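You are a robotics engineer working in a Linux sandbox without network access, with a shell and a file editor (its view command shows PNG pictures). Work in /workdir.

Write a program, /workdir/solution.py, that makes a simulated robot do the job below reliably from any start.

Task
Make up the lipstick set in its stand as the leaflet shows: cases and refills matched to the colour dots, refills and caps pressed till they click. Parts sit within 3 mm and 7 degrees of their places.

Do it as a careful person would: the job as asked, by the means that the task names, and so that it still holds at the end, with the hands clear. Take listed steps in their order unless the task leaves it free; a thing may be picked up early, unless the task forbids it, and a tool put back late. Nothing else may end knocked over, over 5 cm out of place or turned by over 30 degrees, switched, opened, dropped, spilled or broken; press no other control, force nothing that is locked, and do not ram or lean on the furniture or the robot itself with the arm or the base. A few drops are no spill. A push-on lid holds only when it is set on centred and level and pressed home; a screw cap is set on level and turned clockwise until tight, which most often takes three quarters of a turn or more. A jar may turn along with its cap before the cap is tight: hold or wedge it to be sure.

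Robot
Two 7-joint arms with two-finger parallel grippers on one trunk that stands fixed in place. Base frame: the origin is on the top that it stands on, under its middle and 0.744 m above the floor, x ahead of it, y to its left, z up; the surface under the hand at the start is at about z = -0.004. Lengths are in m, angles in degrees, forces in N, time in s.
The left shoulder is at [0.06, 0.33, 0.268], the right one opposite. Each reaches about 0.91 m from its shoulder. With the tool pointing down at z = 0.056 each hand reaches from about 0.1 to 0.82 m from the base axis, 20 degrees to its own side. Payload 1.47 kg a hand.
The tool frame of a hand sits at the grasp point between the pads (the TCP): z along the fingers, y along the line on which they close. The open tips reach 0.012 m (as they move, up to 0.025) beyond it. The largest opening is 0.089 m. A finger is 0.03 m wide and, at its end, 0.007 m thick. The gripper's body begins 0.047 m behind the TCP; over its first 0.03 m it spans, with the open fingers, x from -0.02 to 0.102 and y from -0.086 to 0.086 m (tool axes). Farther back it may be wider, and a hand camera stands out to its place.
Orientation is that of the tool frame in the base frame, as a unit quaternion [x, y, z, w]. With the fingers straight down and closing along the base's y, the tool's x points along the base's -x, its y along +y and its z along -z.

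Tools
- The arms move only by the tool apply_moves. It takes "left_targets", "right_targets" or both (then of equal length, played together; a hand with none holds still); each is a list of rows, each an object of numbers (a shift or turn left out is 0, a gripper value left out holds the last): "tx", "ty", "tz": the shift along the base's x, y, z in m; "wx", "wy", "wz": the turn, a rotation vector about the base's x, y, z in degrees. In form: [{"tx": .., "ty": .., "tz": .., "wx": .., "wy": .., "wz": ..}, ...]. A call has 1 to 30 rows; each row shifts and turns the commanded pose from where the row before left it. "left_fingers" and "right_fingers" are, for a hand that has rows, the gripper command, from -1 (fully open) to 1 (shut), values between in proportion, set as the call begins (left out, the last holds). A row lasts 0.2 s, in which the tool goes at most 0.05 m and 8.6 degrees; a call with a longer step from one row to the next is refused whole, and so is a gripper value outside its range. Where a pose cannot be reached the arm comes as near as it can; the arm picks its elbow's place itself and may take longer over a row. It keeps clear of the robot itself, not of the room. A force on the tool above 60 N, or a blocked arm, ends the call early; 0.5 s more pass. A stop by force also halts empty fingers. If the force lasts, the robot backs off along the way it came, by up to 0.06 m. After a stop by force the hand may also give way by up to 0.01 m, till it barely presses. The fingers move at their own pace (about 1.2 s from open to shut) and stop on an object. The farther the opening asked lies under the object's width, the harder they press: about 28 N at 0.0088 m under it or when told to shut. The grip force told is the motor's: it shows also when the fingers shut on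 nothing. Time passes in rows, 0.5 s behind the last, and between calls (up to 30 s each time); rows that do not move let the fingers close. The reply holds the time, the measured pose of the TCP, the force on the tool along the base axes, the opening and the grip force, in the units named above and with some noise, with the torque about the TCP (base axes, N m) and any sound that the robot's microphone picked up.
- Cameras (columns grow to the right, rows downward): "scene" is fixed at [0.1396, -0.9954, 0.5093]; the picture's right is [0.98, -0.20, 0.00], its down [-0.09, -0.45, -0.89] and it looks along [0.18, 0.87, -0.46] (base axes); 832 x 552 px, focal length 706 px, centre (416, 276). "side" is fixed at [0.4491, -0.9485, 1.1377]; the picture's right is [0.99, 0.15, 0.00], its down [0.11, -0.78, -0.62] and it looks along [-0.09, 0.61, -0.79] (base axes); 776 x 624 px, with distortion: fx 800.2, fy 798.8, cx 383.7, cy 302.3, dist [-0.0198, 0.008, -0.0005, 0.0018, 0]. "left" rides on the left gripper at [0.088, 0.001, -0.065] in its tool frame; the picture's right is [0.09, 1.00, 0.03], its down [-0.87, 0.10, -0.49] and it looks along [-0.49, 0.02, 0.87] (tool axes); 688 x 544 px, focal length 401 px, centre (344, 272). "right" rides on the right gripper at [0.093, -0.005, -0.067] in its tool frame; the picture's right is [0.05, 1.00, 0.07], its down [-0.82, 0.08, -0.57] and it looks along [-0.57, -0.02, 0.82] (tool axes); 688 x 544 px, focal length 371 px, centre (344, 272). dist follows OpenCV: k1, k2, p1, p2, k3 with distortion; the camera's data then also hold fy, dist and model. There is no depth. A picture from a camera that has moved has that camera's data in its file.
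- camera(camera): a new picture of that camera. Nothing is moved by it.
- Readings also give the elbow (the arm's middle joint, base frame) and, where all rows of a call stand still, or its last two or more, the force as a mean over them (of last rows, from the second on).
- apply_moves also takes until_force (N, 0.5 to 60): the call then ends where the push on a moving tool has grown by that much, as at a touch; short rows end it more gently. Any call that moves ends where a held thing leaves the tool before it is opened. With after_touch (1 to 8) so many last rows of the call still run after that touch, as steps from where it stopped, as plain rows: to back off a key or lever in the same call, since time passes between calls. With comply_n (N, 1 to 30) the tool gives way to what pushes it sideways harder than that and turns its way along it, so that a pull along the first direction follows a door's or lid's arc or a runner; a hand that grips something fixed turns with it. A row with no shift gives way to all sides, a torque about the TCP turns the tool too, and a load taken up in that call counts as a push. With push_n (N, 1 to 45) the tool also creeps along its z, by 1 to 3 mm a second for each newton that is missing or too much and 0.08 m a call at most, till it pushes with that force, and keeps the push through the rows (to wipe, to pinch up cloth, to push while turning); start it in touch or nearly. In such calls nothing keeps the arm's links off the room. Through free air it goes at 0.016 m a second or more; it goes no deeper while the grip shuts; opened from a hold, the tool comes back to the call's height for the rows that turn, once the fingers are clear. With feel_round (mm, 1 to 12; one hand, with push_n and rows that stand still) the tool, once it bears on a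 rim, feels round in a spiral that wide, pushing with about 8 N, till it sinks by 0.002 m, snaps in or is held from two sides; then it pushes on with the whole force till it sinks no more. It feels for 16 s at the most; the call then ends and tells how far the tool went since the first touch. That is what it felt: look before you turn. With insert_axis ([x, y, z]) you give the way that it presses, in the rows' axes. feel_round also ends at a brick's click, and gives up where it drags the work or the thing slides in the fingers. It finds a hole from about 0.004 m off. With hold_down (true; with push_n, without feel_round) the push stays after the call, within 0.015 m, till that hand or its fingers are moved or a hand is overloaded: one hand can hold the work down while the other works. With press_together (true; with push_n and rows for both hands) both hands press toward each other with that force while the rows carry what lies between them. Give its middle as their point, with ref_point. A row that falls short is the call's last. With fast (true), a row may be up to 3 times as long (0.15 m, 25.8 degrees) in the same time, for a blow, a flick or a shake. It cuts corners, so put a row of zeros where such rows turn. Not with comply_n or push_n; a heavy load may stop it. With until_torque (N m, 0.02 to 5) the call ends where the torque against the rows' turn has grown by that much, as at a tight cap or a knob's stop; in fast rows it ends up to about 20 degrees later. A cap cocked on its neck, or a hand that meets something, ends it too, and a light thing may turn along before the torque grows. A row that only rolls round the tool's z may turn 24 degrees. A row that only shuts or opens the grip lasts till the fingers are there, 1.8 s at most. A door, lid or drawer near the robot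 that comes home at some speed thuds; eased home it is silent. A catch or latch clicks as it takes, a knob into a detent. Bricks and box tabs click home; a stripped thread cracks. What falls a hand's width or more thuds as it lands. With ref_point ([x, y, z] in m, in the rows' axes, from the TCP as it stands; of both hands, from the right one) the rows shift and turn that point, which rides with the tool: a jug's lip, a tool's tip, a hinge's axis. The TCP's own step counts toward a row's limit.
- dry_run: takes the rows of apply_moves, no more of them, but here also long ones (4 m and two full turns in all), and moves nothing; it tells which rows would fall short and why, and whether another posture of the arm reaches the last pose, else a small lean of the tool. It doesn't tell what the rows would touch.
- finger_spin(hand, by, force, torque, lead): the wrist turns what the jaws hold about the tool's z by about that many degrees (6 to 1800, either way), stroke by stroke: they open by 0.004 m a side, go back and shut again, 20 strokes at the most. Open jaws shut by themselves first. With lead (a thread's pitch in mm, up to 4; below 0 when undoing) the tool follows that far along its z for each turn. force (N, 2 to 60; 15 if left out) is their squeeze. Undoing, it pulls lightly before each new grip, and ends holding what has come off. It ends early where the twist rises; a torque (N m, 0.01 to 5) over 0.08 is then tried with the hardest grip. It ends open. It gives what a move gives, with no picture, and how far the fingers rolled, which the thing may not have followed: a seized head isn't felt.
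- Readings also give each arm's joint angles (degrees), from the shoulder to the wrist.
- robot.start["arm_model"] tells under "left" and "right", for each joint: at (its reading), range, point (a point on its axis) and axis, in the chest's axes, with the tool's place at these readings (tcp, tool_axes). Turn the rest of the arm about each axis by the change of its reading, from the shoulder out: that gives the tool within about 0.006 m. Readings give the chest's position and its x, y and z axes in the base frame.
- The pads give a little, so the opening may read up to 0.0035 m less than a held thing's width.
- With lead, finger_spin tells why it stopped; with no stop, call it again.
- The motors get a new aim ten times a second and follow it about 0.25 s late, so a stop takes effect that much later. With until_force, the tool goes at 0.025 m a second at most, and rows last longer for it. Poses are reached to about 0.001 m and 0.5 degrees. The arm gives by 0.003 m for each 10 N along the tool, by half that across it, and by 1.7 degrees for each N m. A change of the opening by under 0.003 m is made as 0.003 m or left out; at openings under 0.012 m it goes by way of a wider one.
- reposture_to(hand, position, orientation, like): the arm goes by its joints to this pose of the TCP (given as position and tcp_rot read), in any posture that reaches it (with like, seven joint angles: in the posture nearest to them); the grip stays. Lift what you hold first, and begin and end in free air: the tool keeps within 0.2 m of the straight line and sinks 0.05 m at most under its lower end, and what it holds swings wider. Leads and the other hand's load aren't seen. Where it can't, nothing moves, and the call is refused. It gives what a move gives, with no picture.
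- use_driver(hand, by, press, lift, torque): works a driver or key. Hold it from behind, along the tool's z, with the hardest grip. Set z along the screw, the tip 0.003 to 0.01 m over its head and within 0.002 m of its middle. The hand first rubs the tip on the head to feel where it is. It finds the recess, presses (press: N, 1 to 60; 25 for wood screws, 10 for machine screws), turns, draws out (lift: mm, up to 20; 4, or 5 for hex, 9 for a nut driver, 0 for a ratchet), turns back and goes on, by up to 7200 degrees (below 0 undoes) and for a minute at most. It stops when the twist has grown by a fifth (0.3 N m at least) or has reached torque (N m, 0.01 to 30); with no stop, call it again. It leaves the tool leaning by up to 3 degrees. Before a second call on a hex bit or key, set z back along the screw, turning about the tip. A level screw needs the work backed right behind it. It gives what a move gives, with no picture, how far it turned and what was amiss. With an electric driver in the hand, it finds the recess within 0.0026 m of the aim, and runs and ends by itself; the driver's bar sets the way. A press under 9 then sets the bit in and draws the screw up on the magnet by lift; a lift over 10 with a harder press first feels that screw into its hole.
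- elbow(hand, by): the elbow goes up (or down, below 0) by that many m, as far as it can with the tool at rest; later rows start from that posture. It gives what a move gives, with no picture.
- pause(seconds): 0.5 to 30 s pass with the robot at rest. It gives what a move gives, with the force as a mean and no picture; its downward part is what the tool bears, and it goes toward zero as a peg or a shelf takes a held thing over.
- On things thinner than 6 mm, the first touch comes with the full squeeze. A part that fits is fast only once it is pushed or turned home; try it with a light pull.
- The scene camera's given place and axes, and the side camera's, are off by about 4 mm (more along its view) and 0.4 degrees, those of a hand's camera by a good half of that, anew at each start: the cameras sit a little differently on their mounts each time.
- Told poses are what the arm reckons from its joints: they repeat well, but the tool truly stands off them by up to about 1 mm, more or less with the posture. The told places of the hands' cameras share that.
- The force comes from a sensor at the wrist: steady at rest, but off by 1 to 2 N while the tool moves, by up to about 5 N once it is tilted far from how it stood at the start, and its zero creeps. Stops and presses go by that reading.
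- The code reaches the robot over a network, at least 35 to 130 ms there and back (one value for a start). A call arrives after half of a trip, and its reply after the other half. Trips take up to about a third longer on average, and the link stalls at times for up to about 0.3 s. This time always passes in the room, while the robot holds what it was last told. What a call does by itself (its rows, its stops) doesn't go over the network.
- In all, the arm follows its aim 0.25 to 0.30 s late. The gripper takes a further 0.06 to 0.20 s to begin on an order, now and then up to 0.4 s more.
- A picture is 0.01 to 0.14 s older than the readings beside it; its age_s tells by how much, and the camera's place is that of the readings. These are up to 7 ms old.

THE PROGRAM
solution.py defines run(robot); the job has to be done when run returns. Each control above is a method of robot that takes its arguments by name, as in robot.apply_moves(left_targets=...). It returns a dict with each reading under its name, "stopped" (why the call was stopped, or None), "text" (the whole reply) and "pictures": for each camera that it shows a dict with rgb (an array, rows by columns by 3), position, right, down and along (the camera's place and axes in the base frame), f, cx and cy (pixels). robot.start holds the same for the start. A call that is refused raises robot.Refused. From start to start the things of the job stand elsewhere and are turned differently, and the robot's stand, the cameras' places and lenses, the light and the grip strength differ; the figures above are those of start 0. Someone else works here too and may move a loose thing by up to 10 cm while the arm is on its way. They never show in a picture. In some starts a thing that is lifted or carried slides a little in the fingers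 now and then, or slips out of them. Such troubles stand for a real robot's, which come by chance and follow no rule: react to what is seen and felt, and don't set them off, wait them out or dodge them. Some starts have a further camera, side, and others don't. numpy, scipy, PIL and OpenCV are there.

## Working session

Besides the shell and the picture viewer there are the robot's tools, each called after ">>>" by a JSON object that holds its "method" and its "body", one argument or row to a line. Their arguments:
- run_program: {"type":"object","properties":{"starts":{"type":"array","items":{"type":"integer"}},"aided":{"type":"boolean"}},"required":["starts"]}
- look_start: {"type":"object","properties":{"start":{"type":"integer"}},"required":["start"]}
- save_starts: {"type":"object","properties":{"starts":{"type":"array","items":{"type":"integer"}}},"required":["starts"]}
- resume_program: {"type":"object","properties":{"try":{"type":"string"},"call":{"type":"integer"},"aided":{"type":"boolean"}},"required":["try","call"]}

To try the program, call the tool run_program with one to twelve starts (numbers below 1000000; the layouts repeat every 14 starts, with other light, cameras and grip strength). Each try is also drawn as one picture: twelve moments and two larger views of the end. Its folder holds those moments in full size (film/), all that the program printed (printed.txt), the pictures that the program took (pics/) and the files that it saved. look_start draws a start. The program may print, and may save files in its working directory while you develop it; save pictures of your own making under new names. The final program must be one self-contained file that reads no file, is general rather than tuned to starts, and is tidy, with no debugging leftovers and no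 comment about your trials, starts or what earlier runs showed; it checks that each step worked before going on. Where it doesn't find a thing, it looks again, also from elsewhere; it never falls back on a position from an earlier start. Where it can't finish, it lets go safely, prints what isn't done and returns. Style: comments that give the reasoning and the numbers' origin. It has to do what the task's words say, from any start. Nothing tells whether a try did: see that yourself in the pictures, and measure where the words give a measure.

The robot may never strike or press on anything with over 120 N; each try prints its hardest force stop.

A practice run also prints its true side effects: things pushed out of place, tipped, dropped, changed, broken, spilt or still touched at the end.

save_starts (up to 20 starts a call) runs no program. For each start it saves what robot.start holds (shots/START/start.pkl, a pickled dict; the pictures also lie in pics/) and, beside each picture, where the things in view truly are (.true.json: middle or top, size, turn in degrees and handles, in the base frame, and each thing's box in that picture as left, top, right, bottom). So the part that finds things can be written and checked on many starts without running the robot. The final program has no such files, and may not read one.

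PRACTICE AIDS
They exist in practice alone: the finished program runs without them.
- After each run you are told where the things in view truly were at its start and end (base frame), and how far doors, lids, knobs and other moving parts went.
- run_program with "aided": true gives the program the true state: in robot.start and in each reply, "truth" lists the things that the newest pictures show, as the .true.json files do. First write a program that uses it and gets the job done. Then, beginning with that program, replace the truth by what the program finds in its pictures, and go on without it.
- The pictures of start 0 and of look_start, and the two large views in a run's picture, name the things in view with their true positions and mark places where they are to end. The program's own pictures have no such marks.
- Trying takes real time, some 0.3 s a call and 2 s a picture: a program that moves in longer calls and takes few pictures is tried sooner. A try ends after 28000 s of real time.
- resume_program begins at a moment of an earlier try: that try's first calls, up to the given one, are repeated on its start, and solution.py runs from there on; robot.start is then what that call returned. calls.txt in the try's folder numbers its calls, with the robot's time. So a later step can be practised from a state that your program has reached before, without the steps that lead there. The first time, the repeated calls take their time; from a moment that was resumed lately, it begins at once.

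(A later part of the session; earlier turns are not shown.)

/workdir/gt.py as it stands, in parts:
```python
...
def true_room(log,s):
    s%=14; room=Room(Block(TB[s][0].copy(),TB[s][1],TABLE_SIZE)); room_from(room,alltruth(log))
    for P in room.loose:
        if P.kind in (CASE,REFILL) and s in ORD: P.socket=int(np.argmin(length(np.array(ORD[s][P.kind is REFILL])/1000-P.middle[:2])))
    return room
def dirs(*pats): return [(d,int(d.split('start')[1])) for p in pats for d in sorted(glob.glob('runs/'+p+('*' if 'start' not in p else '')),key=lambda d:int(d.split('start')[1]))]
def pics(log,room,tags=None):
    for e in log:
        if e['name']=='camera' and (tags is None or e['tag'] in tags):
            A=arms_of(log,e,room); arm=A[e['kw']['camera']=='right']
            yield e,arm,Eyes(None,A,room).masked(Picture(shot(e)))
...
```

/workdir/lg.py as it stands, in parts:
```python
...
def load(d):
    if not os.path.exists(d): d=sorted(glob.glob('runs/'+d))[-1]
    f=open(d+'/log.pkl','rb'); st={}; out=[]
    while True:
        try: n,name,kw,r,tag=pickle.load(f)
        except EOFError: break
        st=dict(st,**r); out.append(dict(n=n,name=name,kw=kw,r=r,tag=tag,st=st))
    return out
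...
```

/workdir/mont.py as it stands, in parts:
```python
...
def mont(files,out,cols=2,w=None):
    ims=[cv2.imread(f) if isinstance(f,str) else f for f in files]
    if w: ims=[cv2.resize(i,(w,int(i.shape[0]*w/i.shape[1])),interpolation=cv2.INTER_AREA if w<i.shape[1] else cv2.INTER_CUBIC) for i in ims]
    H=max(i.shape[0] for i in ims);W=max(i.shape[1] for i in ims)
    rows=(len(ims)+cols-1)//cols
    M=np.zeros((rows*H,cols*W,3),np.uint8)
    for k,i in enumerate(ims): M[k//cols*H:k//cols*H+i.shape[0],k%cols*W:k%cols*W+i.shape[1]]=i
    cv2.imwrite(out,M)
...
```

```bash
cd /workdir && cat src/e_picture.py src/g_eyes.py src/h_grasps.py
```

```text
# --------------------------------------------------------------------------- pictures

class Picture:
    """A camera picture with its projection.

    Colours are kept as logarithms, so that exposure and colour cast are mere offsets.
    """

    def __init__(self, shot, correction=(0, 0, 0)):
        self.rgb = np.asarray(shot['rgb'], np.float32)
        self.origin = np.asarray(shot['position'], float) + correction
        self.axes = np.array([shot['right'], shot['down'], shot['along']], float)
        self.f, self.centre = shot['f'], np.array([shot['cx'], shot['cy']]) - 0.5
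        # The 8 grey levels added keep the grain in black areas from looking like colour.
        self.log = np.log(cv2.GaussianBlur(self.rgb, (0, 0), 0.9) + 8)
        self.hidden = np.zeros(self.rgb.shape[:2], np.uint8)

    def project(self, points):
        local = (points - self.origin) @ self.axes.T
        return self.centre + self.f * local[..., :2] / np.maximum(local[..., 2:], 1e-3)

    def rays(self, pixels):
        local = (np.asarray(pixels, float) - self.centre) / self.f
        return unit(local @ self.axes[:2] + self.axes[2])

    def on_level(self, pixels, z):
        rays = self.rays(pixels)
        return self.origin + rays * (z - self.origin[2]) / np.minimum(rays[..., 2:], -1e-3)

    def read(self, image, pixels, outside=0):
        """Interpolated values of an image of this picture's size."""
        flat = np.clip(pixels, -9, 9999).reshape(-1, 2).astype(np.float32)
        count = len(flat)
        rows = np.resize(flat, (count // 512 + 1, 512, 2))     # remap takes no very long rows
        values = cv2.remap(image, rows, None, cv2.INTER_LINEAR, borderValue=(outside,) * 4)
        return values.reshape((-1,) + image.shape[2:])[:count].reshape(pixels.shape[:-1] + image.shape[2:])

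    def shows(self, pixels):
        return self.read(self.hidden, pixels, outside=255) == 0

    def hide(self, corners):
        """Leave out what lies behind the convex body with these corners."""
        corners = corners[(corners - self.origin) @ self.axes[2] > .01]
        if len(corners) > 2:
            pixels = np.clip(self.project(corners), -2e4, 2e4).round().astype(np.int32)
            cv2.fillConvexPoly(self.hidden, cv2.convexHull(pixels), 255)

    def hide_spheres(self, spheres):
        ring = np.linspace(0, 2 * np.pi, 12, endpoint=False)[:, None]
        for centre, radius in zip(spheres[:, :3], spheres[:, 3]):
            ray = centre - self.origin
            if ray @ self.axes[2] > .3 * length(ray) > .4 * radius:
                a = unit(np.cross(ray, self.axes[0]))
                b = unit(np.cross(ray, a))
                self.hide(centre + (1.1 * radius + .001) * (np.cos(ring) * a + np.sin(ring) * b))

    def step_across(self, points, outward, reach=2.5):
        """Colour just inside an edge less that just outside, and where that can be seen."""
        pixels = self.project(points)
        step = reach * unit(self.project(points + 1e-4 * outward) - pixels)
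        change = self.read(self.log, pixels - step) - self.read(self.log, pixels + step)
        return change, self.shows(pixels - step) & self.shows(pixels + step)


# --------------------------------------------------------------------------- the room

def find_table(pictures, easel):
    """The table's far and left edge, from the long straight edges that the pictures agree on.

    The far one lies behind the leaflet, the left one beyond the left arm's foot.
    """
    offsets = np.arange(-1.0, 1.0, .005)
    best = None
    for yaw in np.arange(-24, 24.1, 1.5) * DEG:
        total, edges = 0, []
        for axis, span in enumerate((np.arange(-.7, .7, .02), np.arange(-.05, .7, .012))):
            normal, along = turn(2, yaw).T[[axis, 1 - axis]]
            points = offsets[:, None, None] * normal + span[:, None] * along
            votes = np.zeros(len(offsets))
            for picture in pictures:
                across, seen = picture.step_across(points, normal)
                lengthwise, _ = picture.step_across(points, along)
                # A change of 0.15 counts in full: length shall win over strength.
                sharp = np.clip((length(across) - 1.5 * length(lengthwise) - .04) / .15, 0, 1)
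                share = (sharp * seen).sum(1) / (seen.sum(1) + 20)
                # The cameras' errors and the unknown height spread an edge by 15 mm.
                votes += ndimage.maximum_filter1d(share, 7) + .3 * share
            opposite = np.interp(offsets - TABLE_SIZE[axis], offsets, ndimage.maximum_filter1d(votes, 9))
            least = max((easel.corners() @ normal).max() - .03, (SHOULDER * MIRROR['left']) @ normal + .05)
            votes = (votes + .5 * opposite) * (offsets > least) * (offsets < TABLE_SIZE[axis] + .03)
            total += votes.max()
            edges.append(offsets[np.argmax(votes)])
        if best is None or total > best[0]:
            best = total, yaw, edges
    _, yaw, edges = best
    return Block(turn(2, yaw) @ (np.r_[edges, 0] - TABLE_SIZE / 2), yaw, TABLE_SIZE)


def find_easel(pictures):
    """The leaflet's place: where its outline is lighter inside than outside."""
    t = np.linspace(.05, .95, 8)[:, None]
    corners = np.array([(-.5, -.5, 0), (-.5, .5, 0), (.5, .5, 1), (.5, -.5, 1)]) * EASEL_SIZE
    outline = np.vstack([a + t * (b - a) for a, b in zip(corners, np.roll(corners, -1, 0))])
    inward = np.repeat(unit(np.roll(corners, 1, 0) - corners), len(t), 0)

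    def best_of(poses, reach):
        score = 0
        sides = [(outline + s * reach * inward) @ turn(2, -poses[:, 2]) * poses[:, 3, None, None]
                 + (poses[:, :3] * [1, 1, 0])[:, None] for s in (1, -1)]
        for picture in pictures:
            inside, outside = (picture.project(side) for side in sides)
            paper = cv2.morphologyEx(picture.log.min(2), cv2.MORPH_CLOSE, np.ones((7, 7)))
            lighter = np.clip(picture.read(paper, inside) - picture.read(paper, outside), -.3, .3)
            score = score + ((lighter - .05) * (picture.shows(inside) & picture.shows(outside))).sum(1)
        return poses[np.argmax(score)]

    pose = best_of(grid(np.arange(.38, .8, .015), np.arange(-.5, .55, .02),
                        np.arange(-40, 41, 5) * DEG, [1.]), .02)
    for reach in (.010, .005):
        near = np.linspace(-2, 2, 7) * reach
        pose = best_of(pose + grid(near, near, 4 * near, 2 * near[::2]), reach)
    return Easel(np.r_[pose[:2], 0], pose[2], EASEL_SIZE * pose[3])


# --------------------------------------------------------------------------- looking

class Eyes:
    """Takes pictures with the hand cameras and keeps the room up to date with them."""

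    def __init__(self, robot, arms, room):
        self.robot, self.arms, self.room = robot, arms, room

    def masked(self, picture):
        picture.hide_spheres(np.vstack([MAST_SPHERES, FLANGES]))
        for arm in self.arms:
            tool = hand_spheres(arm.opening)
            picture.hide_spheres(np.vstack([link_spheres(arm.hand, arm.q), placed(tool[tool[:, 3] > .005], arm.p, arm.R)]))
            for side in (1, -1):
                picture.hide(arm.p + pad_corners(arm.opening) * [1, side, 1] @ arm.R.T)
        return picture

    def picture(self, arm):
        shot = self.robot.camera(camera=arm.hand)['pictures'][arm.hand]
        return self.masked(Picture(shot, arm.R @ arm.camera_error))

    def find_room(self):
        pictures = [self.masked(Picture(self.robot.start['pictures'][name])) for name in ('scene',) + HANDS]
        self.room.easel = find_easel(pictures)
        for picture in pictures:
            picture.hide(self.room.easel.corners(.02))
        self.room.table = find_table(pictures, self.room.easel)

    def views(self, arm, point, distance, slants):
        """Ways to aim a camera at a point, with nothing of the robot or the leaflet between."""
        options = []
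        for slant, bearing, roll in grid(slants, np.arange(0, 360, 45), np.arange(0, 360, 45)) * DEG:
            if slant or not bearing:
                toward = -np.cos(slant) * Z + np.sin(slant) * heading(bearing)
                R = frame(toward, heading(roll)) @ arm.camera_axes
                R = frame(R[:, 2], R[:, 1])
                p = point - distance * toward - R @ arm.camera_place
                options.append((1 + R[2, 2] + .7 * slant + .1 * RANDOM.random(), [(p, R)]))
        space = Space(self.room, arm.hand, arm.opening, load=arm.load)
        for way in space.ways(arm.q, options):
            (p, R), = way.poses
            sight = beads(point + .02 * Z, p + R @ arm.camera_place, .012)
            robot = np.vstack([space.robot, link_spheres(arm.hand, way.postures[0], LINK_GUARD)])
            if (gaps_to(sight, robot).min() > -LINK_GUARD and gaps_to(sight, MAST_SPHERES).min() > 0
                    and self.room.easel.distance(sight[:, :3]).min() > 0):
                yield way

    def look_at(self, point, distance, slants=(0, 25), arms=None):
        """A picture of a point from about that distance, by whichever camera gets there best."""
        choices = [(arm, list(itertools.islice(self.views(arm, point, distance, slants), 60))) for arm in arms or self.arms]
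        arm, ways = min(choices, key=lambda choice: choice[1][0].cost if choice[1] else np.inf)
        arm.enter(ways, keep_free=beads(point, point + distance * Z, distance / 3))
        return self.picture(arm)

    def survey(self, around):
        """Pictures of ever more of the table, working outward from a point."""
        room, step = self.room, .02
        xs, ys = np.arange(-.04, .8, step), np.arange(-.9, .9, step)
        cells = grid(xs, ys, [room.level + .01]).reshape(len(xs), len(ys), 3)
        reach = np.min([length((cells - SHOULDER * m)[..., :2]) for m in MIRROR.values()], 0)
        unseen = ((room.table.inset(cells) > .03) & (room.easel.inset(cells) < 0) & (reach > .06) & (reach < .7)
                  & (length(cells) > .06)) / (1 + (length(cells - around) / .4) ** 2)
        fresh = np.ones(unseen.shape)
        while True:
            gain = ndimage.gaussian_filter(unseen, .1 / step, mode='constant') * fresh * (unseen > 0)
            if gain.max() < 1e-3:
                return
            aim = cells[np.unravel_index(np.argmax(gain), gain.shape)]
            fresh[length(cells - aim) < .06] = 0
            try:
                # From 0.34 m a pixel is about 1 mm, and the fingers stay over the brush.
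                picture = self.look_at(aim, .34)
            except Slipped:
                raise
            except Setback:
                continue
            steep = unit(picture.origin - cells)[..., 2] > np.cos(42 * DEG)
            unseen[ndimage.binary_erosion(picture.shows(picture.project(cells)), border_value=1) & steep] = 0
            yield picture


# --------------------------------------------------------------------------- tool poses

LIFT = .065     # a straight lift this long clears everything on the table but the brush


def upright(part):
    return abs(part.axis[2]) > .7


def grasps(part, lean, height, across=None, skew=0.):
    """Options to take a loose part at this height over its foot.

    The tool leans in the plane of its pads. 'across' is where on the fingertips' edge the
    part is taken, from the middle toward the lower corner. A lying part may be taken
    askew: the shutting fingers swing it into line.
    """
    tips = part.at(height)
    if upright(part):
        yaws = np.arange(0, 360, 15) * DEG
        # So near the lower corner that this dips by 2.5 mm only and will clear the stand.
        usual = PAD_HALF_WIDTH - .0025 / max(np.sin(abs(lean)), .0025 / PAD_HALF_WIDTH)
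    else:
        yaws = np.arctan2(part.axis[1], part.axis[0]) + skew + np.array([0, np.pi])
        # The tips reach well past the axis, but stay 2 mm over the table.
        tips = tips - Z * min(part.width / 2 - .002, .006)
        usual = PAD_HALF_WIDTH * (lean != 0)
    across = (usual if across is None else across) * (-1 if lean < 0 else 1)
    options = []
    for R in turn(2, yaws) @ TOOL_DOWN @ turn(1, lean):
        p = tips + R @ [across, 0, -tip_reach(part.width)]
        back = Z if part.kind is BRUSH else -R[:, 2]
        options.append(((abs(lean) + 2 * abs(skew)) / (25 * DEG), [(p + LIFT * back, R), (p, R)]))
    return options


def ready_grasps(part):
    """Grasps from which a part can go straight in, or straight to the other hand."""
    if upright(part):
        return [option for lean in np.array([0, 15, -15, 30, -30]) * DEG
                for option in grasps(part, lean, part.kind.hold * part.scale)]
    return grasps(part, 0, 0)


def makeshift_grasps(part):
    """Grasps good enough to get a part out of a tight place."""
    leans = np.array([0, 10, 20, 30, 45, 60, -10, -20, -30]) * DEG
    if upright(part):
        return [option for lean in leans for across in (None, -.008)
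                for option in grasps(part, lean, part.kind.hold * part.scale, across)]
    # The soft tip of a refill or the brush is left alone.
    firm = part.kind.zones[-2 if part.kind in (REFILL, BRUSH) else -1][0] * part.scale
    return [(cost + abs(share - .5), poses) for lean in leans for skew in np.array([0, 15, -15, 30, -30]) * DEG
            for share in ((.2, .5, .8) if lean else (0, .5, 1))
            for cost, poses in grasps(part, lean, share * firm, skew=skew)]


def pose_for(load, foot, axis, across):
    """The tool pose that brings a held part there, with the fingers closing along 'across'."""
    R = frame(axis, across) @ frame(load.axis, Y).T
    return foot - R @ load.foot, R


def from_above(pose, height=LIFT):
    return [(pose[0] + height * Z, pose[1]), pose]


def held_by_head(part):
    return replace(part, foot=Z * (tip_reach(part.width) + part.kind.hold * part.scale), axis=-Z)


def insertions(stand, load, socket):
    """Options to put a held part in; best with the camera over the dots, where nothing hides them."""
    home = stand.home(load.kind, socket)
    return [(.25 * (1 + np.sin(yaw)) + .5 * (abs(np.sin(yaw)) < .45),
             from_above(pose_for(load, home.foot, Z, -heading(stand.yaw + yaw + 90 * DEG)), max(LIFT, load.height - .005)))
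            for yaw in np.arange(0, 360, 15) * DEG]
```

```bash
cd /workdir && for f in build.py ed.py dev_log.py dev_truth.py dev_collect.py lg.py gt.py mont.py; do echo "#### $f"; cat $f; done
```

```text
#### build.py
import glob,sys
s=''.join(open(f).read() for f in sorted(glob.glob('src/*.py')))
open('lib.py','w').write(s)
if len(sys.argv)>1:
    for f in sys.argv[1:]:
        if f!='final': s+='\n'+open(f).read()
    open('solution.py','w').write(s.rstrip()+'\n')
#### ed.py
def sub(f,*pairs):
    import glob
    f=(glob.glob('src/'+f+'*') or [f])[0]; s=open(f).read()
    for a,b in zip(pairs[::2],pairs[1::2]):
        if isinstance(a,tuple):
            assert s.count(a[0])==1,(f,a[0],s.count(a[0]))
            i=s.index(a[0]); j=s.index(a[1],i+1) if a[1] else len(s); s=s[:i]+b+s[j:]
        else:
            assert s.count(a)==1,(f,a,s.count(a)); s=s.replace(a,b)
    open(f,'w').write(s)
#### dev_log.py
import pickle,time as _time,traceback
np.set_printoptions(precision=4,suppress=True,linewidth=200)
class Spy:
    """Records every call; pictures are stored as PNG."""
    def __init__(s,robot):
        s.r=robot; s.start=robot.start; s.Refused=robot.Refused; s.f=open('log.pkl','wb'); s.tag=''; s.truth={}; s.n=0; s.txt=open('log.txt','w')
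        s.keep('start',{},robot.start)
    def keep(s,name,kw,r):
        d=dict(r)
        d['pictures']={k:dict(v,rgb=cv2.imencode('.png',np.asarray(v['rgb']))[1]) for k,v in (r.get('pictures') or {}).items()}
        pickle.dump((s.n,name,kw,d,s.tag),s.f); s.f.flush()
        if r.get('pictures'):
            for t in r.get('truth') or []: s.truth[(t['name'],tuple(t['centre']))]=t
    def __getattr__(s,name):
        def f(**kw):
            s.n+=1
            try: r=getattr(s.r,name)(**kw)
            except s.Refused as e:
                print(s.n,'REFUSED',name,kw.get('hand'),np.round(kw.get('like',[])),str(e)[:200]); raise
            s.keep(name,kw,r)
            extra=[l[:300] for l in r['text'].split('\n') if not l.startswith(('left_','right_','chest','clock','left joints','right joints','stops so','hardest','truth'))]
            if name=='reposture_to':
                e=np.array(r[kw['hand']+'_joint angles'])-kw['like']
                if abs(e).max()>20 or r['stopped']: print(s.n,'rp',kw['hand'],np.round(kw['like']),e.round(),r['stopped'])
            if name=='dry_run' and 'fall short' in r['text']: print(s.n,'dry',list(kw),r['text'][:250])
            if 'clock' in r:
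                h=kw.get('hand') or ('left' if 'left_targets' in kw else 'right')
                rows=kw.get(h+'_targets',[]); d=np.array([sum(x.get(k,0) for x in rows) for k in('tx','ty','tz')])*1000
                print(s.n,name[:5],h[0],round(r['clock'],1),d.round(1),{k:(round(v,2) if isinstance(v,float) else v) for k,v in kw.items() if k not in('hand','position','like','orientation') and 'targets' not in k},'->',(np.array(r[h+'_position'])*1000).round(1),'F',r[h+'_contact_force'],'w',r[h+'_grip_width'],extra or '',file=s.txt)
            else: print(s.n,name,kw.get('camera',''),s.tag,file=s.txt)
            s.txt.flush()
            return r
        return f
#### dev_truth.py
def room_from(room,T):
    sc=[t['size'][0]/.22 for t in T if 'stand' in t['name']]; sc=sc[0] if sc else 1
    z=np.mean([t['foot_top_z'][0] for t in T if 'brush' not in t['name']]); room.table.foot[2]=z; room.loose=[]
    for t in T:
        c=np.array(t['centre']);n=t['name'];y=np.radians(t['yaw']);f=np.r_[c[:2],z]
        if 'stand' in n: room.stand=Stand(f,y,STAND_SIZE*sc)
        elif 'holder' in n: room.holder=Block(f,y,np.array(t['size']))
        elif 'leaf' in n: room.easel=Easel(f,y+np.pi/2,np.array(t['size'])[[1,0,2]])
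        else:
            k=[k for k in KINDS if k.name in n][0]; a=Z if t['tilt']<45 else heading(y)
            P=Part(k,c,a,sc); P.foot=c-a*P.height/2
            if k is not BRUSH: P.foot[2]=z+(0 if a[2] else P.width/2)
            if all(length(P.middle-o.middle)>.005 for o in room.loose): room.loose.append(P)
#### dev_collect.py
def run(robot):
    robot=Spy(robot); room=Room(); readings=dict(robot.start); t0=_time.process_time()
    arms=[Arm(robot,h,readings,room) for h in HANDS]; arms[0].other,arms[1].other=arms[1],arms[0]
    eyes=Eyes(robot,arms,room); eyes.find_room()
    robot.tag='survey'; n=0
    for pic in eyes.survey(np.array([.28,0,0])):
        room_from(room,list(robot.truth.values())); n+=1
        if len(room.loose)==13 and room.stand and room.holder and n>=6 or n>15: break
    print('survey',n,len(room.loose),readings['clock'],_time.process_time()-t0)
    robot.tag='stand'
    for arm in arms:
        for x in (-.06,.06):
            try: eyes.look_at(room.stand.to_world([x,0,.025]),.2,(0,25),[arm])
            except Setback as e: print('stand',e)
    for P in room.loose:
        robot.tag=P.kind.name
        for opts in ([o for l in (0,15,-15,30,-30,45) for o in grasps(P,l*DEG,P.kind.hold)],) if upright(P) else (grasps(P,0,0),[o for l in (0,15,-15,30,-30,45,60) for o in grasps(P,l*DEG,P.height/2)]):
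            ch=[(a,list(itertools.islice(Space(room,a.hand,P.width+.016,without=[P.foot]).ways(a.q,opts),12))) for a in arms]
            arm,ways=min(ch,key=lambda c:c[1][0].cost if c[1] else 99)
            if ways: break
        try:
            arm.set_opening(P.width+.016); way=arm.enter(ways); eyes.picture(arm)
        except Setback as e: print('FAIL',P.kind.name,P.middle,e)
    print('end',readings['clock'],_time.process_time()-t0,robot.n)
#### lg.py
from ut import *
import lib as L, sys, os
np.set_printoptions(precision=4,suppress=True,linewidth=200)
def load(d):
    if not os.path.exists(d): d=sorted(glob.glob('runs/'+d))[-1]
    f=open(d+'/log.pkl','rb'); st={}; out=[]
    while True:
        try: n,name,kw,r,tag=pickle.load(f)
        except EOFError: break
        st=dict(st,**r); out.append(dict(n=n,name=name,kw=kw,r=r,tag=tag,st=st))
    return out
def shot(e,h=None):
    p=e['r']['pictures']; p=p[h] if h else list(p.values())[0]
    return dict(p,rgb=cv2.imdecode(p['rgb'],1))
def arms_of(log,e,room=None):
    rd=dict(log[0]['st']); A=[L.Arm(None,h,rd,room) for h in L.HANDS]; A[0].other,A[1].other=A[1],A[0]; rd.update(e['st']); return A
def alltruth(log):
    T=[]
    for e in log:
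        for t in e['r'].get('truth') or []:
            if all(t['name']!=o['name'] or np.linalg.norm(np.subtract(t['centre'],o['centre']))>.005 for o in T): T.append(t)
    return T
#### gt.py
from lg import *
from lib import *
exec(open('dev_truth.py').read())
ORD={0:([(288,32),(145,43),(101,-1),(57,204)],[(355,-252),(301,-387),(128,-67),(410,-485)]),
1:([(362,320),(481,532),(350,518),(581,405)],[(296,7),(127,-218),(177,118),(314,-191)]),
2:([(437,531),(134,205),(322,298),(352,262)],[(171,-113),(387,-68),(65,-92),(132,-42)]),
4:([(447,133),(285,323),(313,222),(484,37)],[(140,-125),(141,-250),(440,-311),(174,-292)]),
5:([(185,135),(200,390),(325,300),(453,392)],[(382,-320),(425,-253),(335,-352),(419,-182)]),
6:([(388,137),(291,216),(358,84),(244,67)],[(130,-136),(356,-291),(413,-252),(300,-477)]),
7:([(164,28),(292,152),(104,168),(124,-112)],[(126,-260),(175,-279),(471,-398),(377,-330)]),
8:([(404,213),(82,181),(328,69),(256,64)],[(293,-308),(389,-391),(316,-373),(212,-519)]),
9:([(17,516),(122,611),(56,254),(142,485)],[(350,12),(372,-99),(307,-92),(183,-20)]),
10:([(143,9),(222,9),(337,243),(189,-35)],[(115,-187),(116,-258),(430,-18),(185,-320)]),
11:([(390,202),(455,497),(298,310),(349,366)],[(215,-104),(377,-300),(275,-151),(243,-243)]),
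12:([(83,136),(143,203),(415,202),(310,149)],[(100,-180),(180,-192),(164,-249),(428,-266)]),
13:([(105,4),(227,-215),(472,217),(65,48)],[(468,-323),(297,-301),(154,-481),(192,-284)])}
TB=pickle.load(open('tables.pkl','rb'))
def true_room(log,s):
    s%=14; room=Room(Block(TB[s][0].copy(),TB[s][1],TABLE_SIZE)); room_from(room,alltruth(log))
    for P in room.loose:
        if P.kind in (CASE,REFILL) and s in ORD: P.socket=int(np.argmin(length(np.array(ORD[s][P.kind is REFILL])/1000-P.middle[:2])))
    return room
def dirs(*pats): return [(d,int(d.split('start')[1])) for p in pats for d in sorted(glob.glob('runs/'+p+('*' if 'start' not in p else '')),key=lambda d:int(d.split('start')[1]))]
def pics(log,room,tags=None):
    for e in log:
        if e['name']=='camera' and (tags is None or e['tag'] in tags):
            A=arms_of(log,e,room); arm=A[e['kw']['camera']=='right']
            yield e,arm,Eyes(None,A,room).masked(Picture(shot(e)))
def crop(pic,P,half=.035,out=80,im=None):
    u=pic.project(P); r=half*pic.f/((P-pic.origin)@pic.axes[2]); k=2*r/out
    M=np.array([[k,0,u[0]-r+k/2],[0,k,u[1]-r+k/2]])
    return cv2.warpAffine(pic.rgb[:,:,::-1].astype(np.uint8) if im is None else im,M,(out,out),flags=cv2.INTER_CUBIC|cv2.WARP_INVERSE_MAP)
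#### mont.py
import cv2,numpy as np,sys
def mont(files,out,cols=2,w=None):
    ims=[cv2.imread(f) if isinstance(f,str) else f for f in files]
    if w: ims=[cv2.resize(i,(w,int(i.shape[0]*w/i.shape[1])),interpolation=cv2.INTER_AREA if w<i.shape[1] else cv2.INTER_CUBIC) for i in ims]
    H=max(i.shape[0] for i in ims);W=max(i.shape[1] for i in ims)
    rows=(len(ims)+cols-1)//cols
    M=np.zeros((rows*H,cols*W,3),np.uint8)
    for k,i in enumerate(ims): M[k//cols*H:k//cols*H+i.shape[0],k%cols*W:k%cols*W+i.shape[1]]=i
    cv2.imwrite(out,M)
if __name__=='__main__':
    mont(sys.argv[4:],sys.argv[1],int(sys.argv[2]),int(sys.argv[3]) or None)
```

```bash
cd /workdir && cat ut.py && cat > t_v.py <<'E'
from gt import *
from mont import mont
d,s=dirs('017_start4')[0]; log=load(d); room=true_room(log,s)
ims=[p.rgb[:,:,::-1].astype(np.uint8) for e,a,p in pics(log,room,('survey',))]
mont(ims[:6],'v/a.png',3,600)
ims=[p.rgb[:,:,::-1].astype(np.uint8) for e,a,p in pics(log,room,('stand','case','refill','cap','brush'))]
mont([ims[i] for i in (0,3,5,8,12,16)],'v/b.png',3,600)
E
python t_v.py
```

```text
import json,glob,pickle,numpy as np,cv2
from mont import mont
def truth(s):
    T={}
    for f in glob.glob(f'shots/{s}/pics/*.true.json'):
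        for t in json.load(open(f))['things']:
            T[(t['name'],tuple(t['centre']))]=t
    return [T[k] for k in sorted(T)]
def start(s): return pickle.load(open(f'shots/{s}/start.pkl','rb'))
def proj(c,P):
    d=(P-c['position'])@np.array([c['right'],c['down'],c['along']]).T
    z=np.where(d[...,2]>1e-3,d[...,2],np.nan)
    return np.stack([c['cx']+c['f']*d[...,0]/z,c['cy']+c['f']*d[...,1]/z],-1)
def pk(f,h=None):
    r=pickle.load(open(f,'rb'))['pictures']; return r[h] if h else list(r.values())[0]
def plane(c,o,ex,ey,w,h,res):
    U,V=np.meshgrid(np.arange(-w,w,res),np.arange(-h,h,res))
    P=np.array(o)+U[...,None]*np.array(ex)+V[...,None]*np.array(ey)
    uv=np.nan_to_num(proj(c,P),nan=-10).astype(np.float32)
    return cv2.remap(c['rgb'][:,:,::-1],uv[...,0],uv[...,1],cv2.INTER_CUBIC)
def grid(im,res,step,w,h):
    im=im.copy()
    for k in range(-50,51):
        x=int(round((k*step+w)/res)); y=int(round((k*step+h)/res))
        cv2.line(im,(x,0),(x,12 if k else 30),(0,255,0),1); cv2.line(im,(0,y),(12 if k else 30,y),(0,255,0),1)
        for j in range(-50,51):
            yy=int(round((j*step+h)/res))
            if 0<=x<im.shape[1] and 0<=yy<im.shape[0]: cv2.circle(im,(x,yy),1,(0,255,0),-1)
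    return im
def u2(a): return np.array([np.cos(np.radians(a)),np.sin(np.radians(a)),0])
def gam(im,g=0.7): return (255*(im/255.)**g).astype(np.uint8)
from scipy.spatial.transform import Rotation as Rot
def pst(f,h):
    st=pickle.load(open(f,'rb'))['st']; return np.array(st[h+'_position']),Rot.from_quat(st[h+'_tcp_rot']).as_matrix()
Traceback (most recent call last):
  File "/workdir/t_v.py", line 7, in <module>
    mont([ims[i] for i in (0,3,5,8,12,16)],'v/b.png',3,600)
          ~~~^^^
IndexError: list index out of range
```

View /workdir/v/a.png

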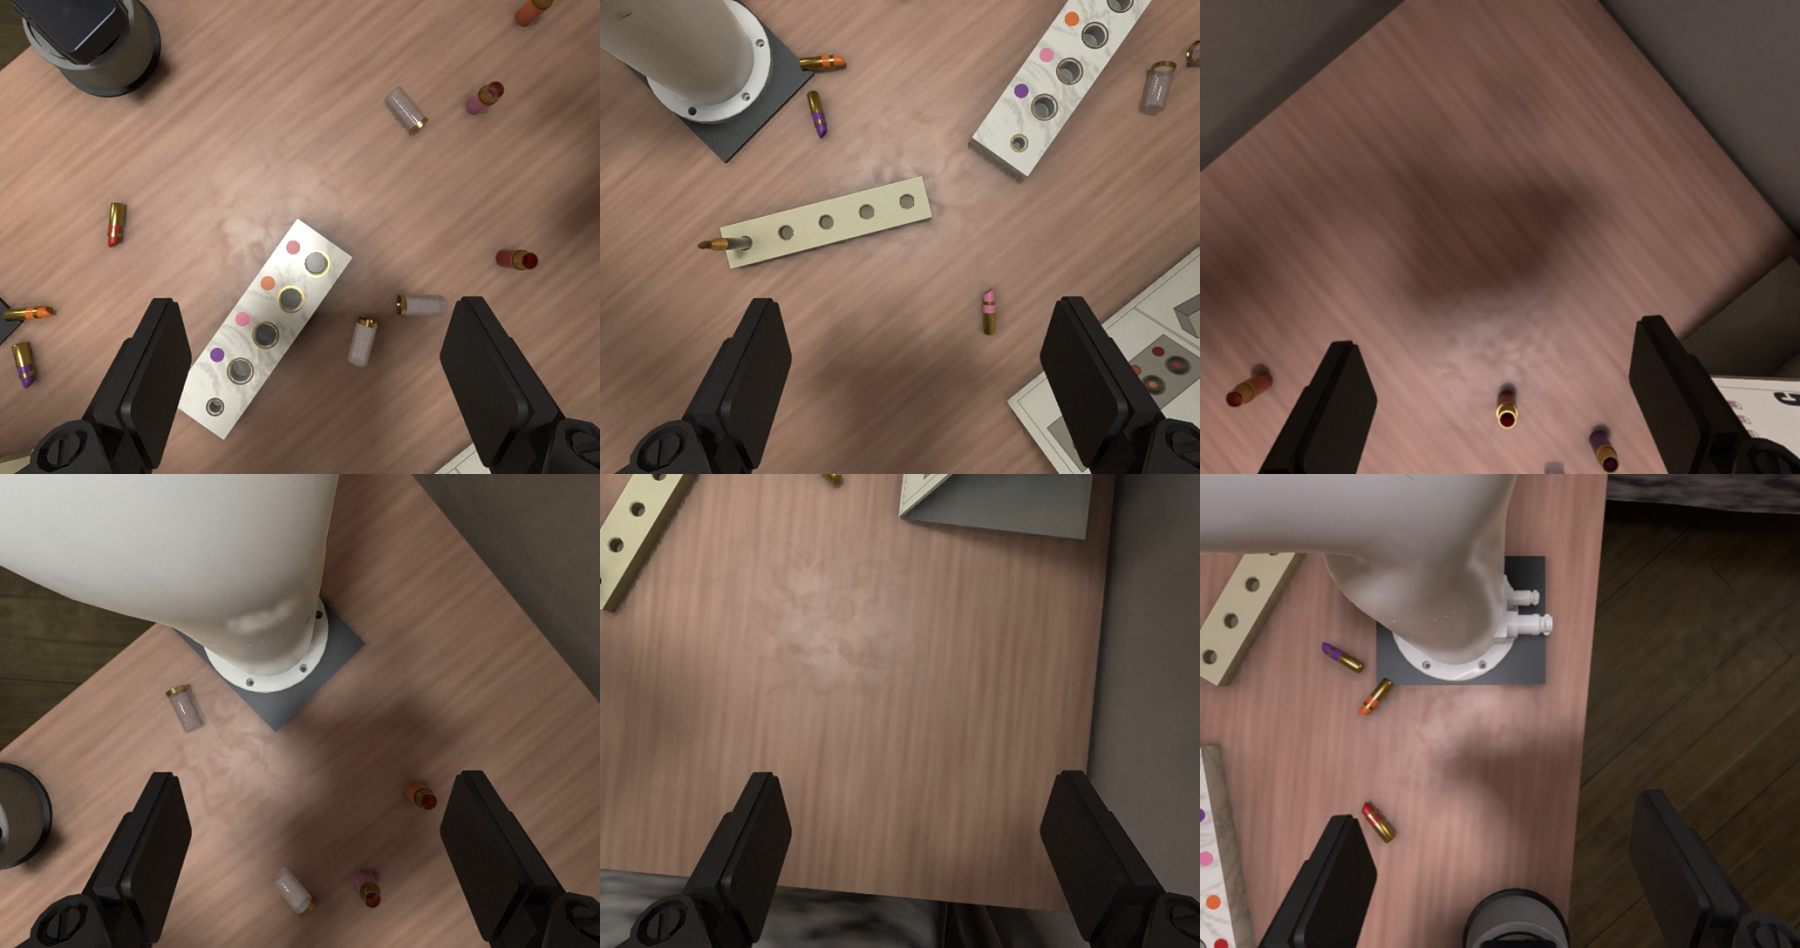

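View /workdir/v/b.png

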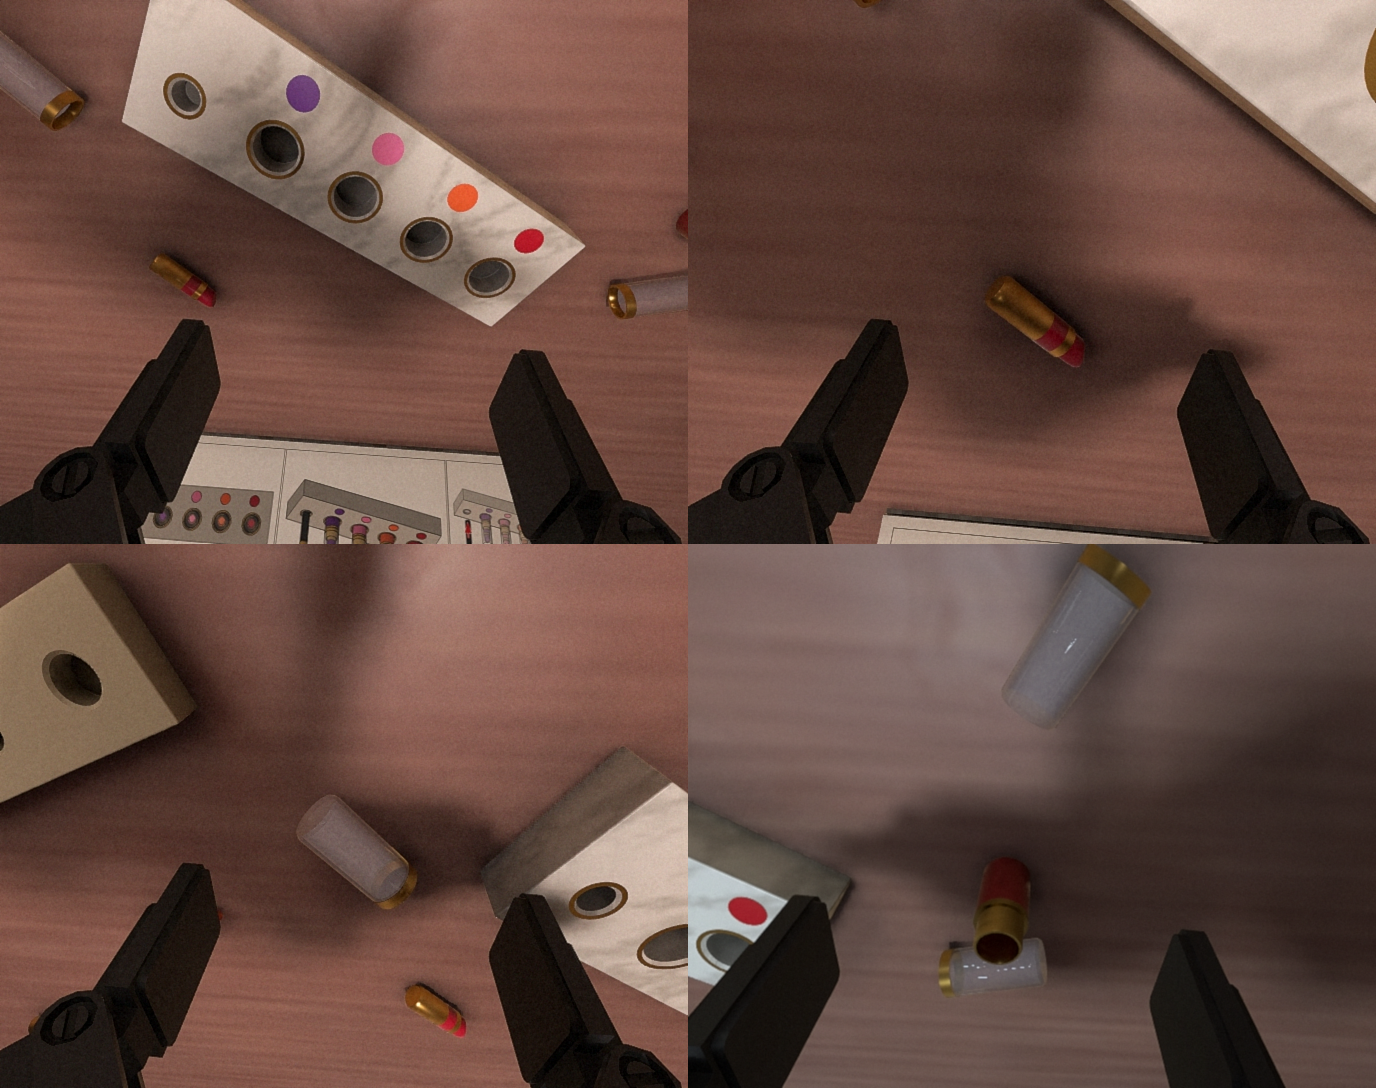

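```bash
cd /workdir && ls runs/005_start3 runs/006_start3 runs/007_start3 runs/007_start3/pics runs/005_start3/pics runs/006_start3/pics | tr '\n' ' '; python - <<'E'
import glob
from mont import mont
f=sorted(glob.glob('runs/005_start3/pics/*.png'))[-6:]+sorted(glob.glob('runs/007_start3/pics/*.png'))[:6]
print(f); mont(f,'v/a.png',4,450)
E
```

```text
runs/005_start3: calls.txt fa0.pkl fa1.pkl fa2.pkl fa3.pkl fa4.pkl fa5.pkl fb.pkl fc.pkl fd.pkl film film.png fr0.pkl fr1.pkl fr2.pkl fr3.pkl fr4.pkl fr5.pkl pics printed.txt solution.py  runs/005_start3/pics: 000_left.json 000_left.png 000_right.json 000_right.png 000_scene.json 000_scene.png 000_side.json 000_side.png 005_left.json 005_left.png 006_right.json 006_right.png 008_left.json 008_left.png 009_right.json 009_right.png 011_left.json 011_left.png 012_right.json 012_right.png 015_left.json 015_left.png 016_right.json 016_right.png 018_left.json 018_left.png 019_right.json 019_right.png 021_left.json 021_left.png 022_right.json 022_right.png 026_left.json 026_left.png 028_left.json 028_left.png 031_left.json 031_left.png  runs/006_start3: c0.pkl c1.pkl c2.pkl c3.pkl c4.pkl calls.txt film film.png h0.pkl h1.pkl h2.pkl h3.pkl h4.pkl h5.pkl pics printed.txt r0.pkl r2.pkl r3.pkl r4.pkl r5.pkl solution.py  runs/006_start3/pics: 000_left.json 000_left.png 000_right.json 000_right.png 000_scene.json 000_scene.png 000_side.json 000_side.png 002_left.json 002_left.png 007_left.json 007_left.png 010_left.json 010_left.png 013_left.json 013_left.png 016_left.json 016_left.png 024_right.json 024_right.png 028_left.json 028_left.png 030_right.json 030_right.png 033_left.json 033_left.png 034_right.json 034_right.png 039_left.json 039_left.png 040_right.json 040_right.png 045_left.json 045_left.png 047_left.json 047_left.png 057_left.json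 057_left.png 061_left.json 061_left.png  runs/007_start3: calls.txt film film.png h2.pkl h3.pkl h4.pkl h5.pkl k0.pkl k2.pkl k3.pkl k4.pkl k5.pkl pics printed.txt r4.pkl r5.pkl solution.py  runs/007_start3/pics: 069_left.json 069_left.png 072_left.json 072_left.png 080_left.json 080_left.png 088_left.json 088_left.png 089_right.json 089_right.png 093_left.json 093_left.png 094_right.json 094_right.png 099_right.json 099_right.png 102_right.json 102_right.png 112_right.json 112_right.png 115_right.json 115_right.png ['runs/005_start3/pics/019_right.png', 'runs/005_start3/pics/021_left.png', 'runs/005_start3/pics/022_right.png', 'runs/005_start3/pics/026_left.png', 'runs/005_start3/pics/028_left.png', 'runs/005_start3/pics/031_left.png', 'runs/007_start3/pics/069_left.png', 'runs/007_start3/pics/072_left.png', 'runs/007_start3/pics/080_left.png', 'runs/007_start3/pics/088_left.png', 'runs/007_start3/pics/089_right.png', 'runs/007_start3/pics/093_left.png']
```

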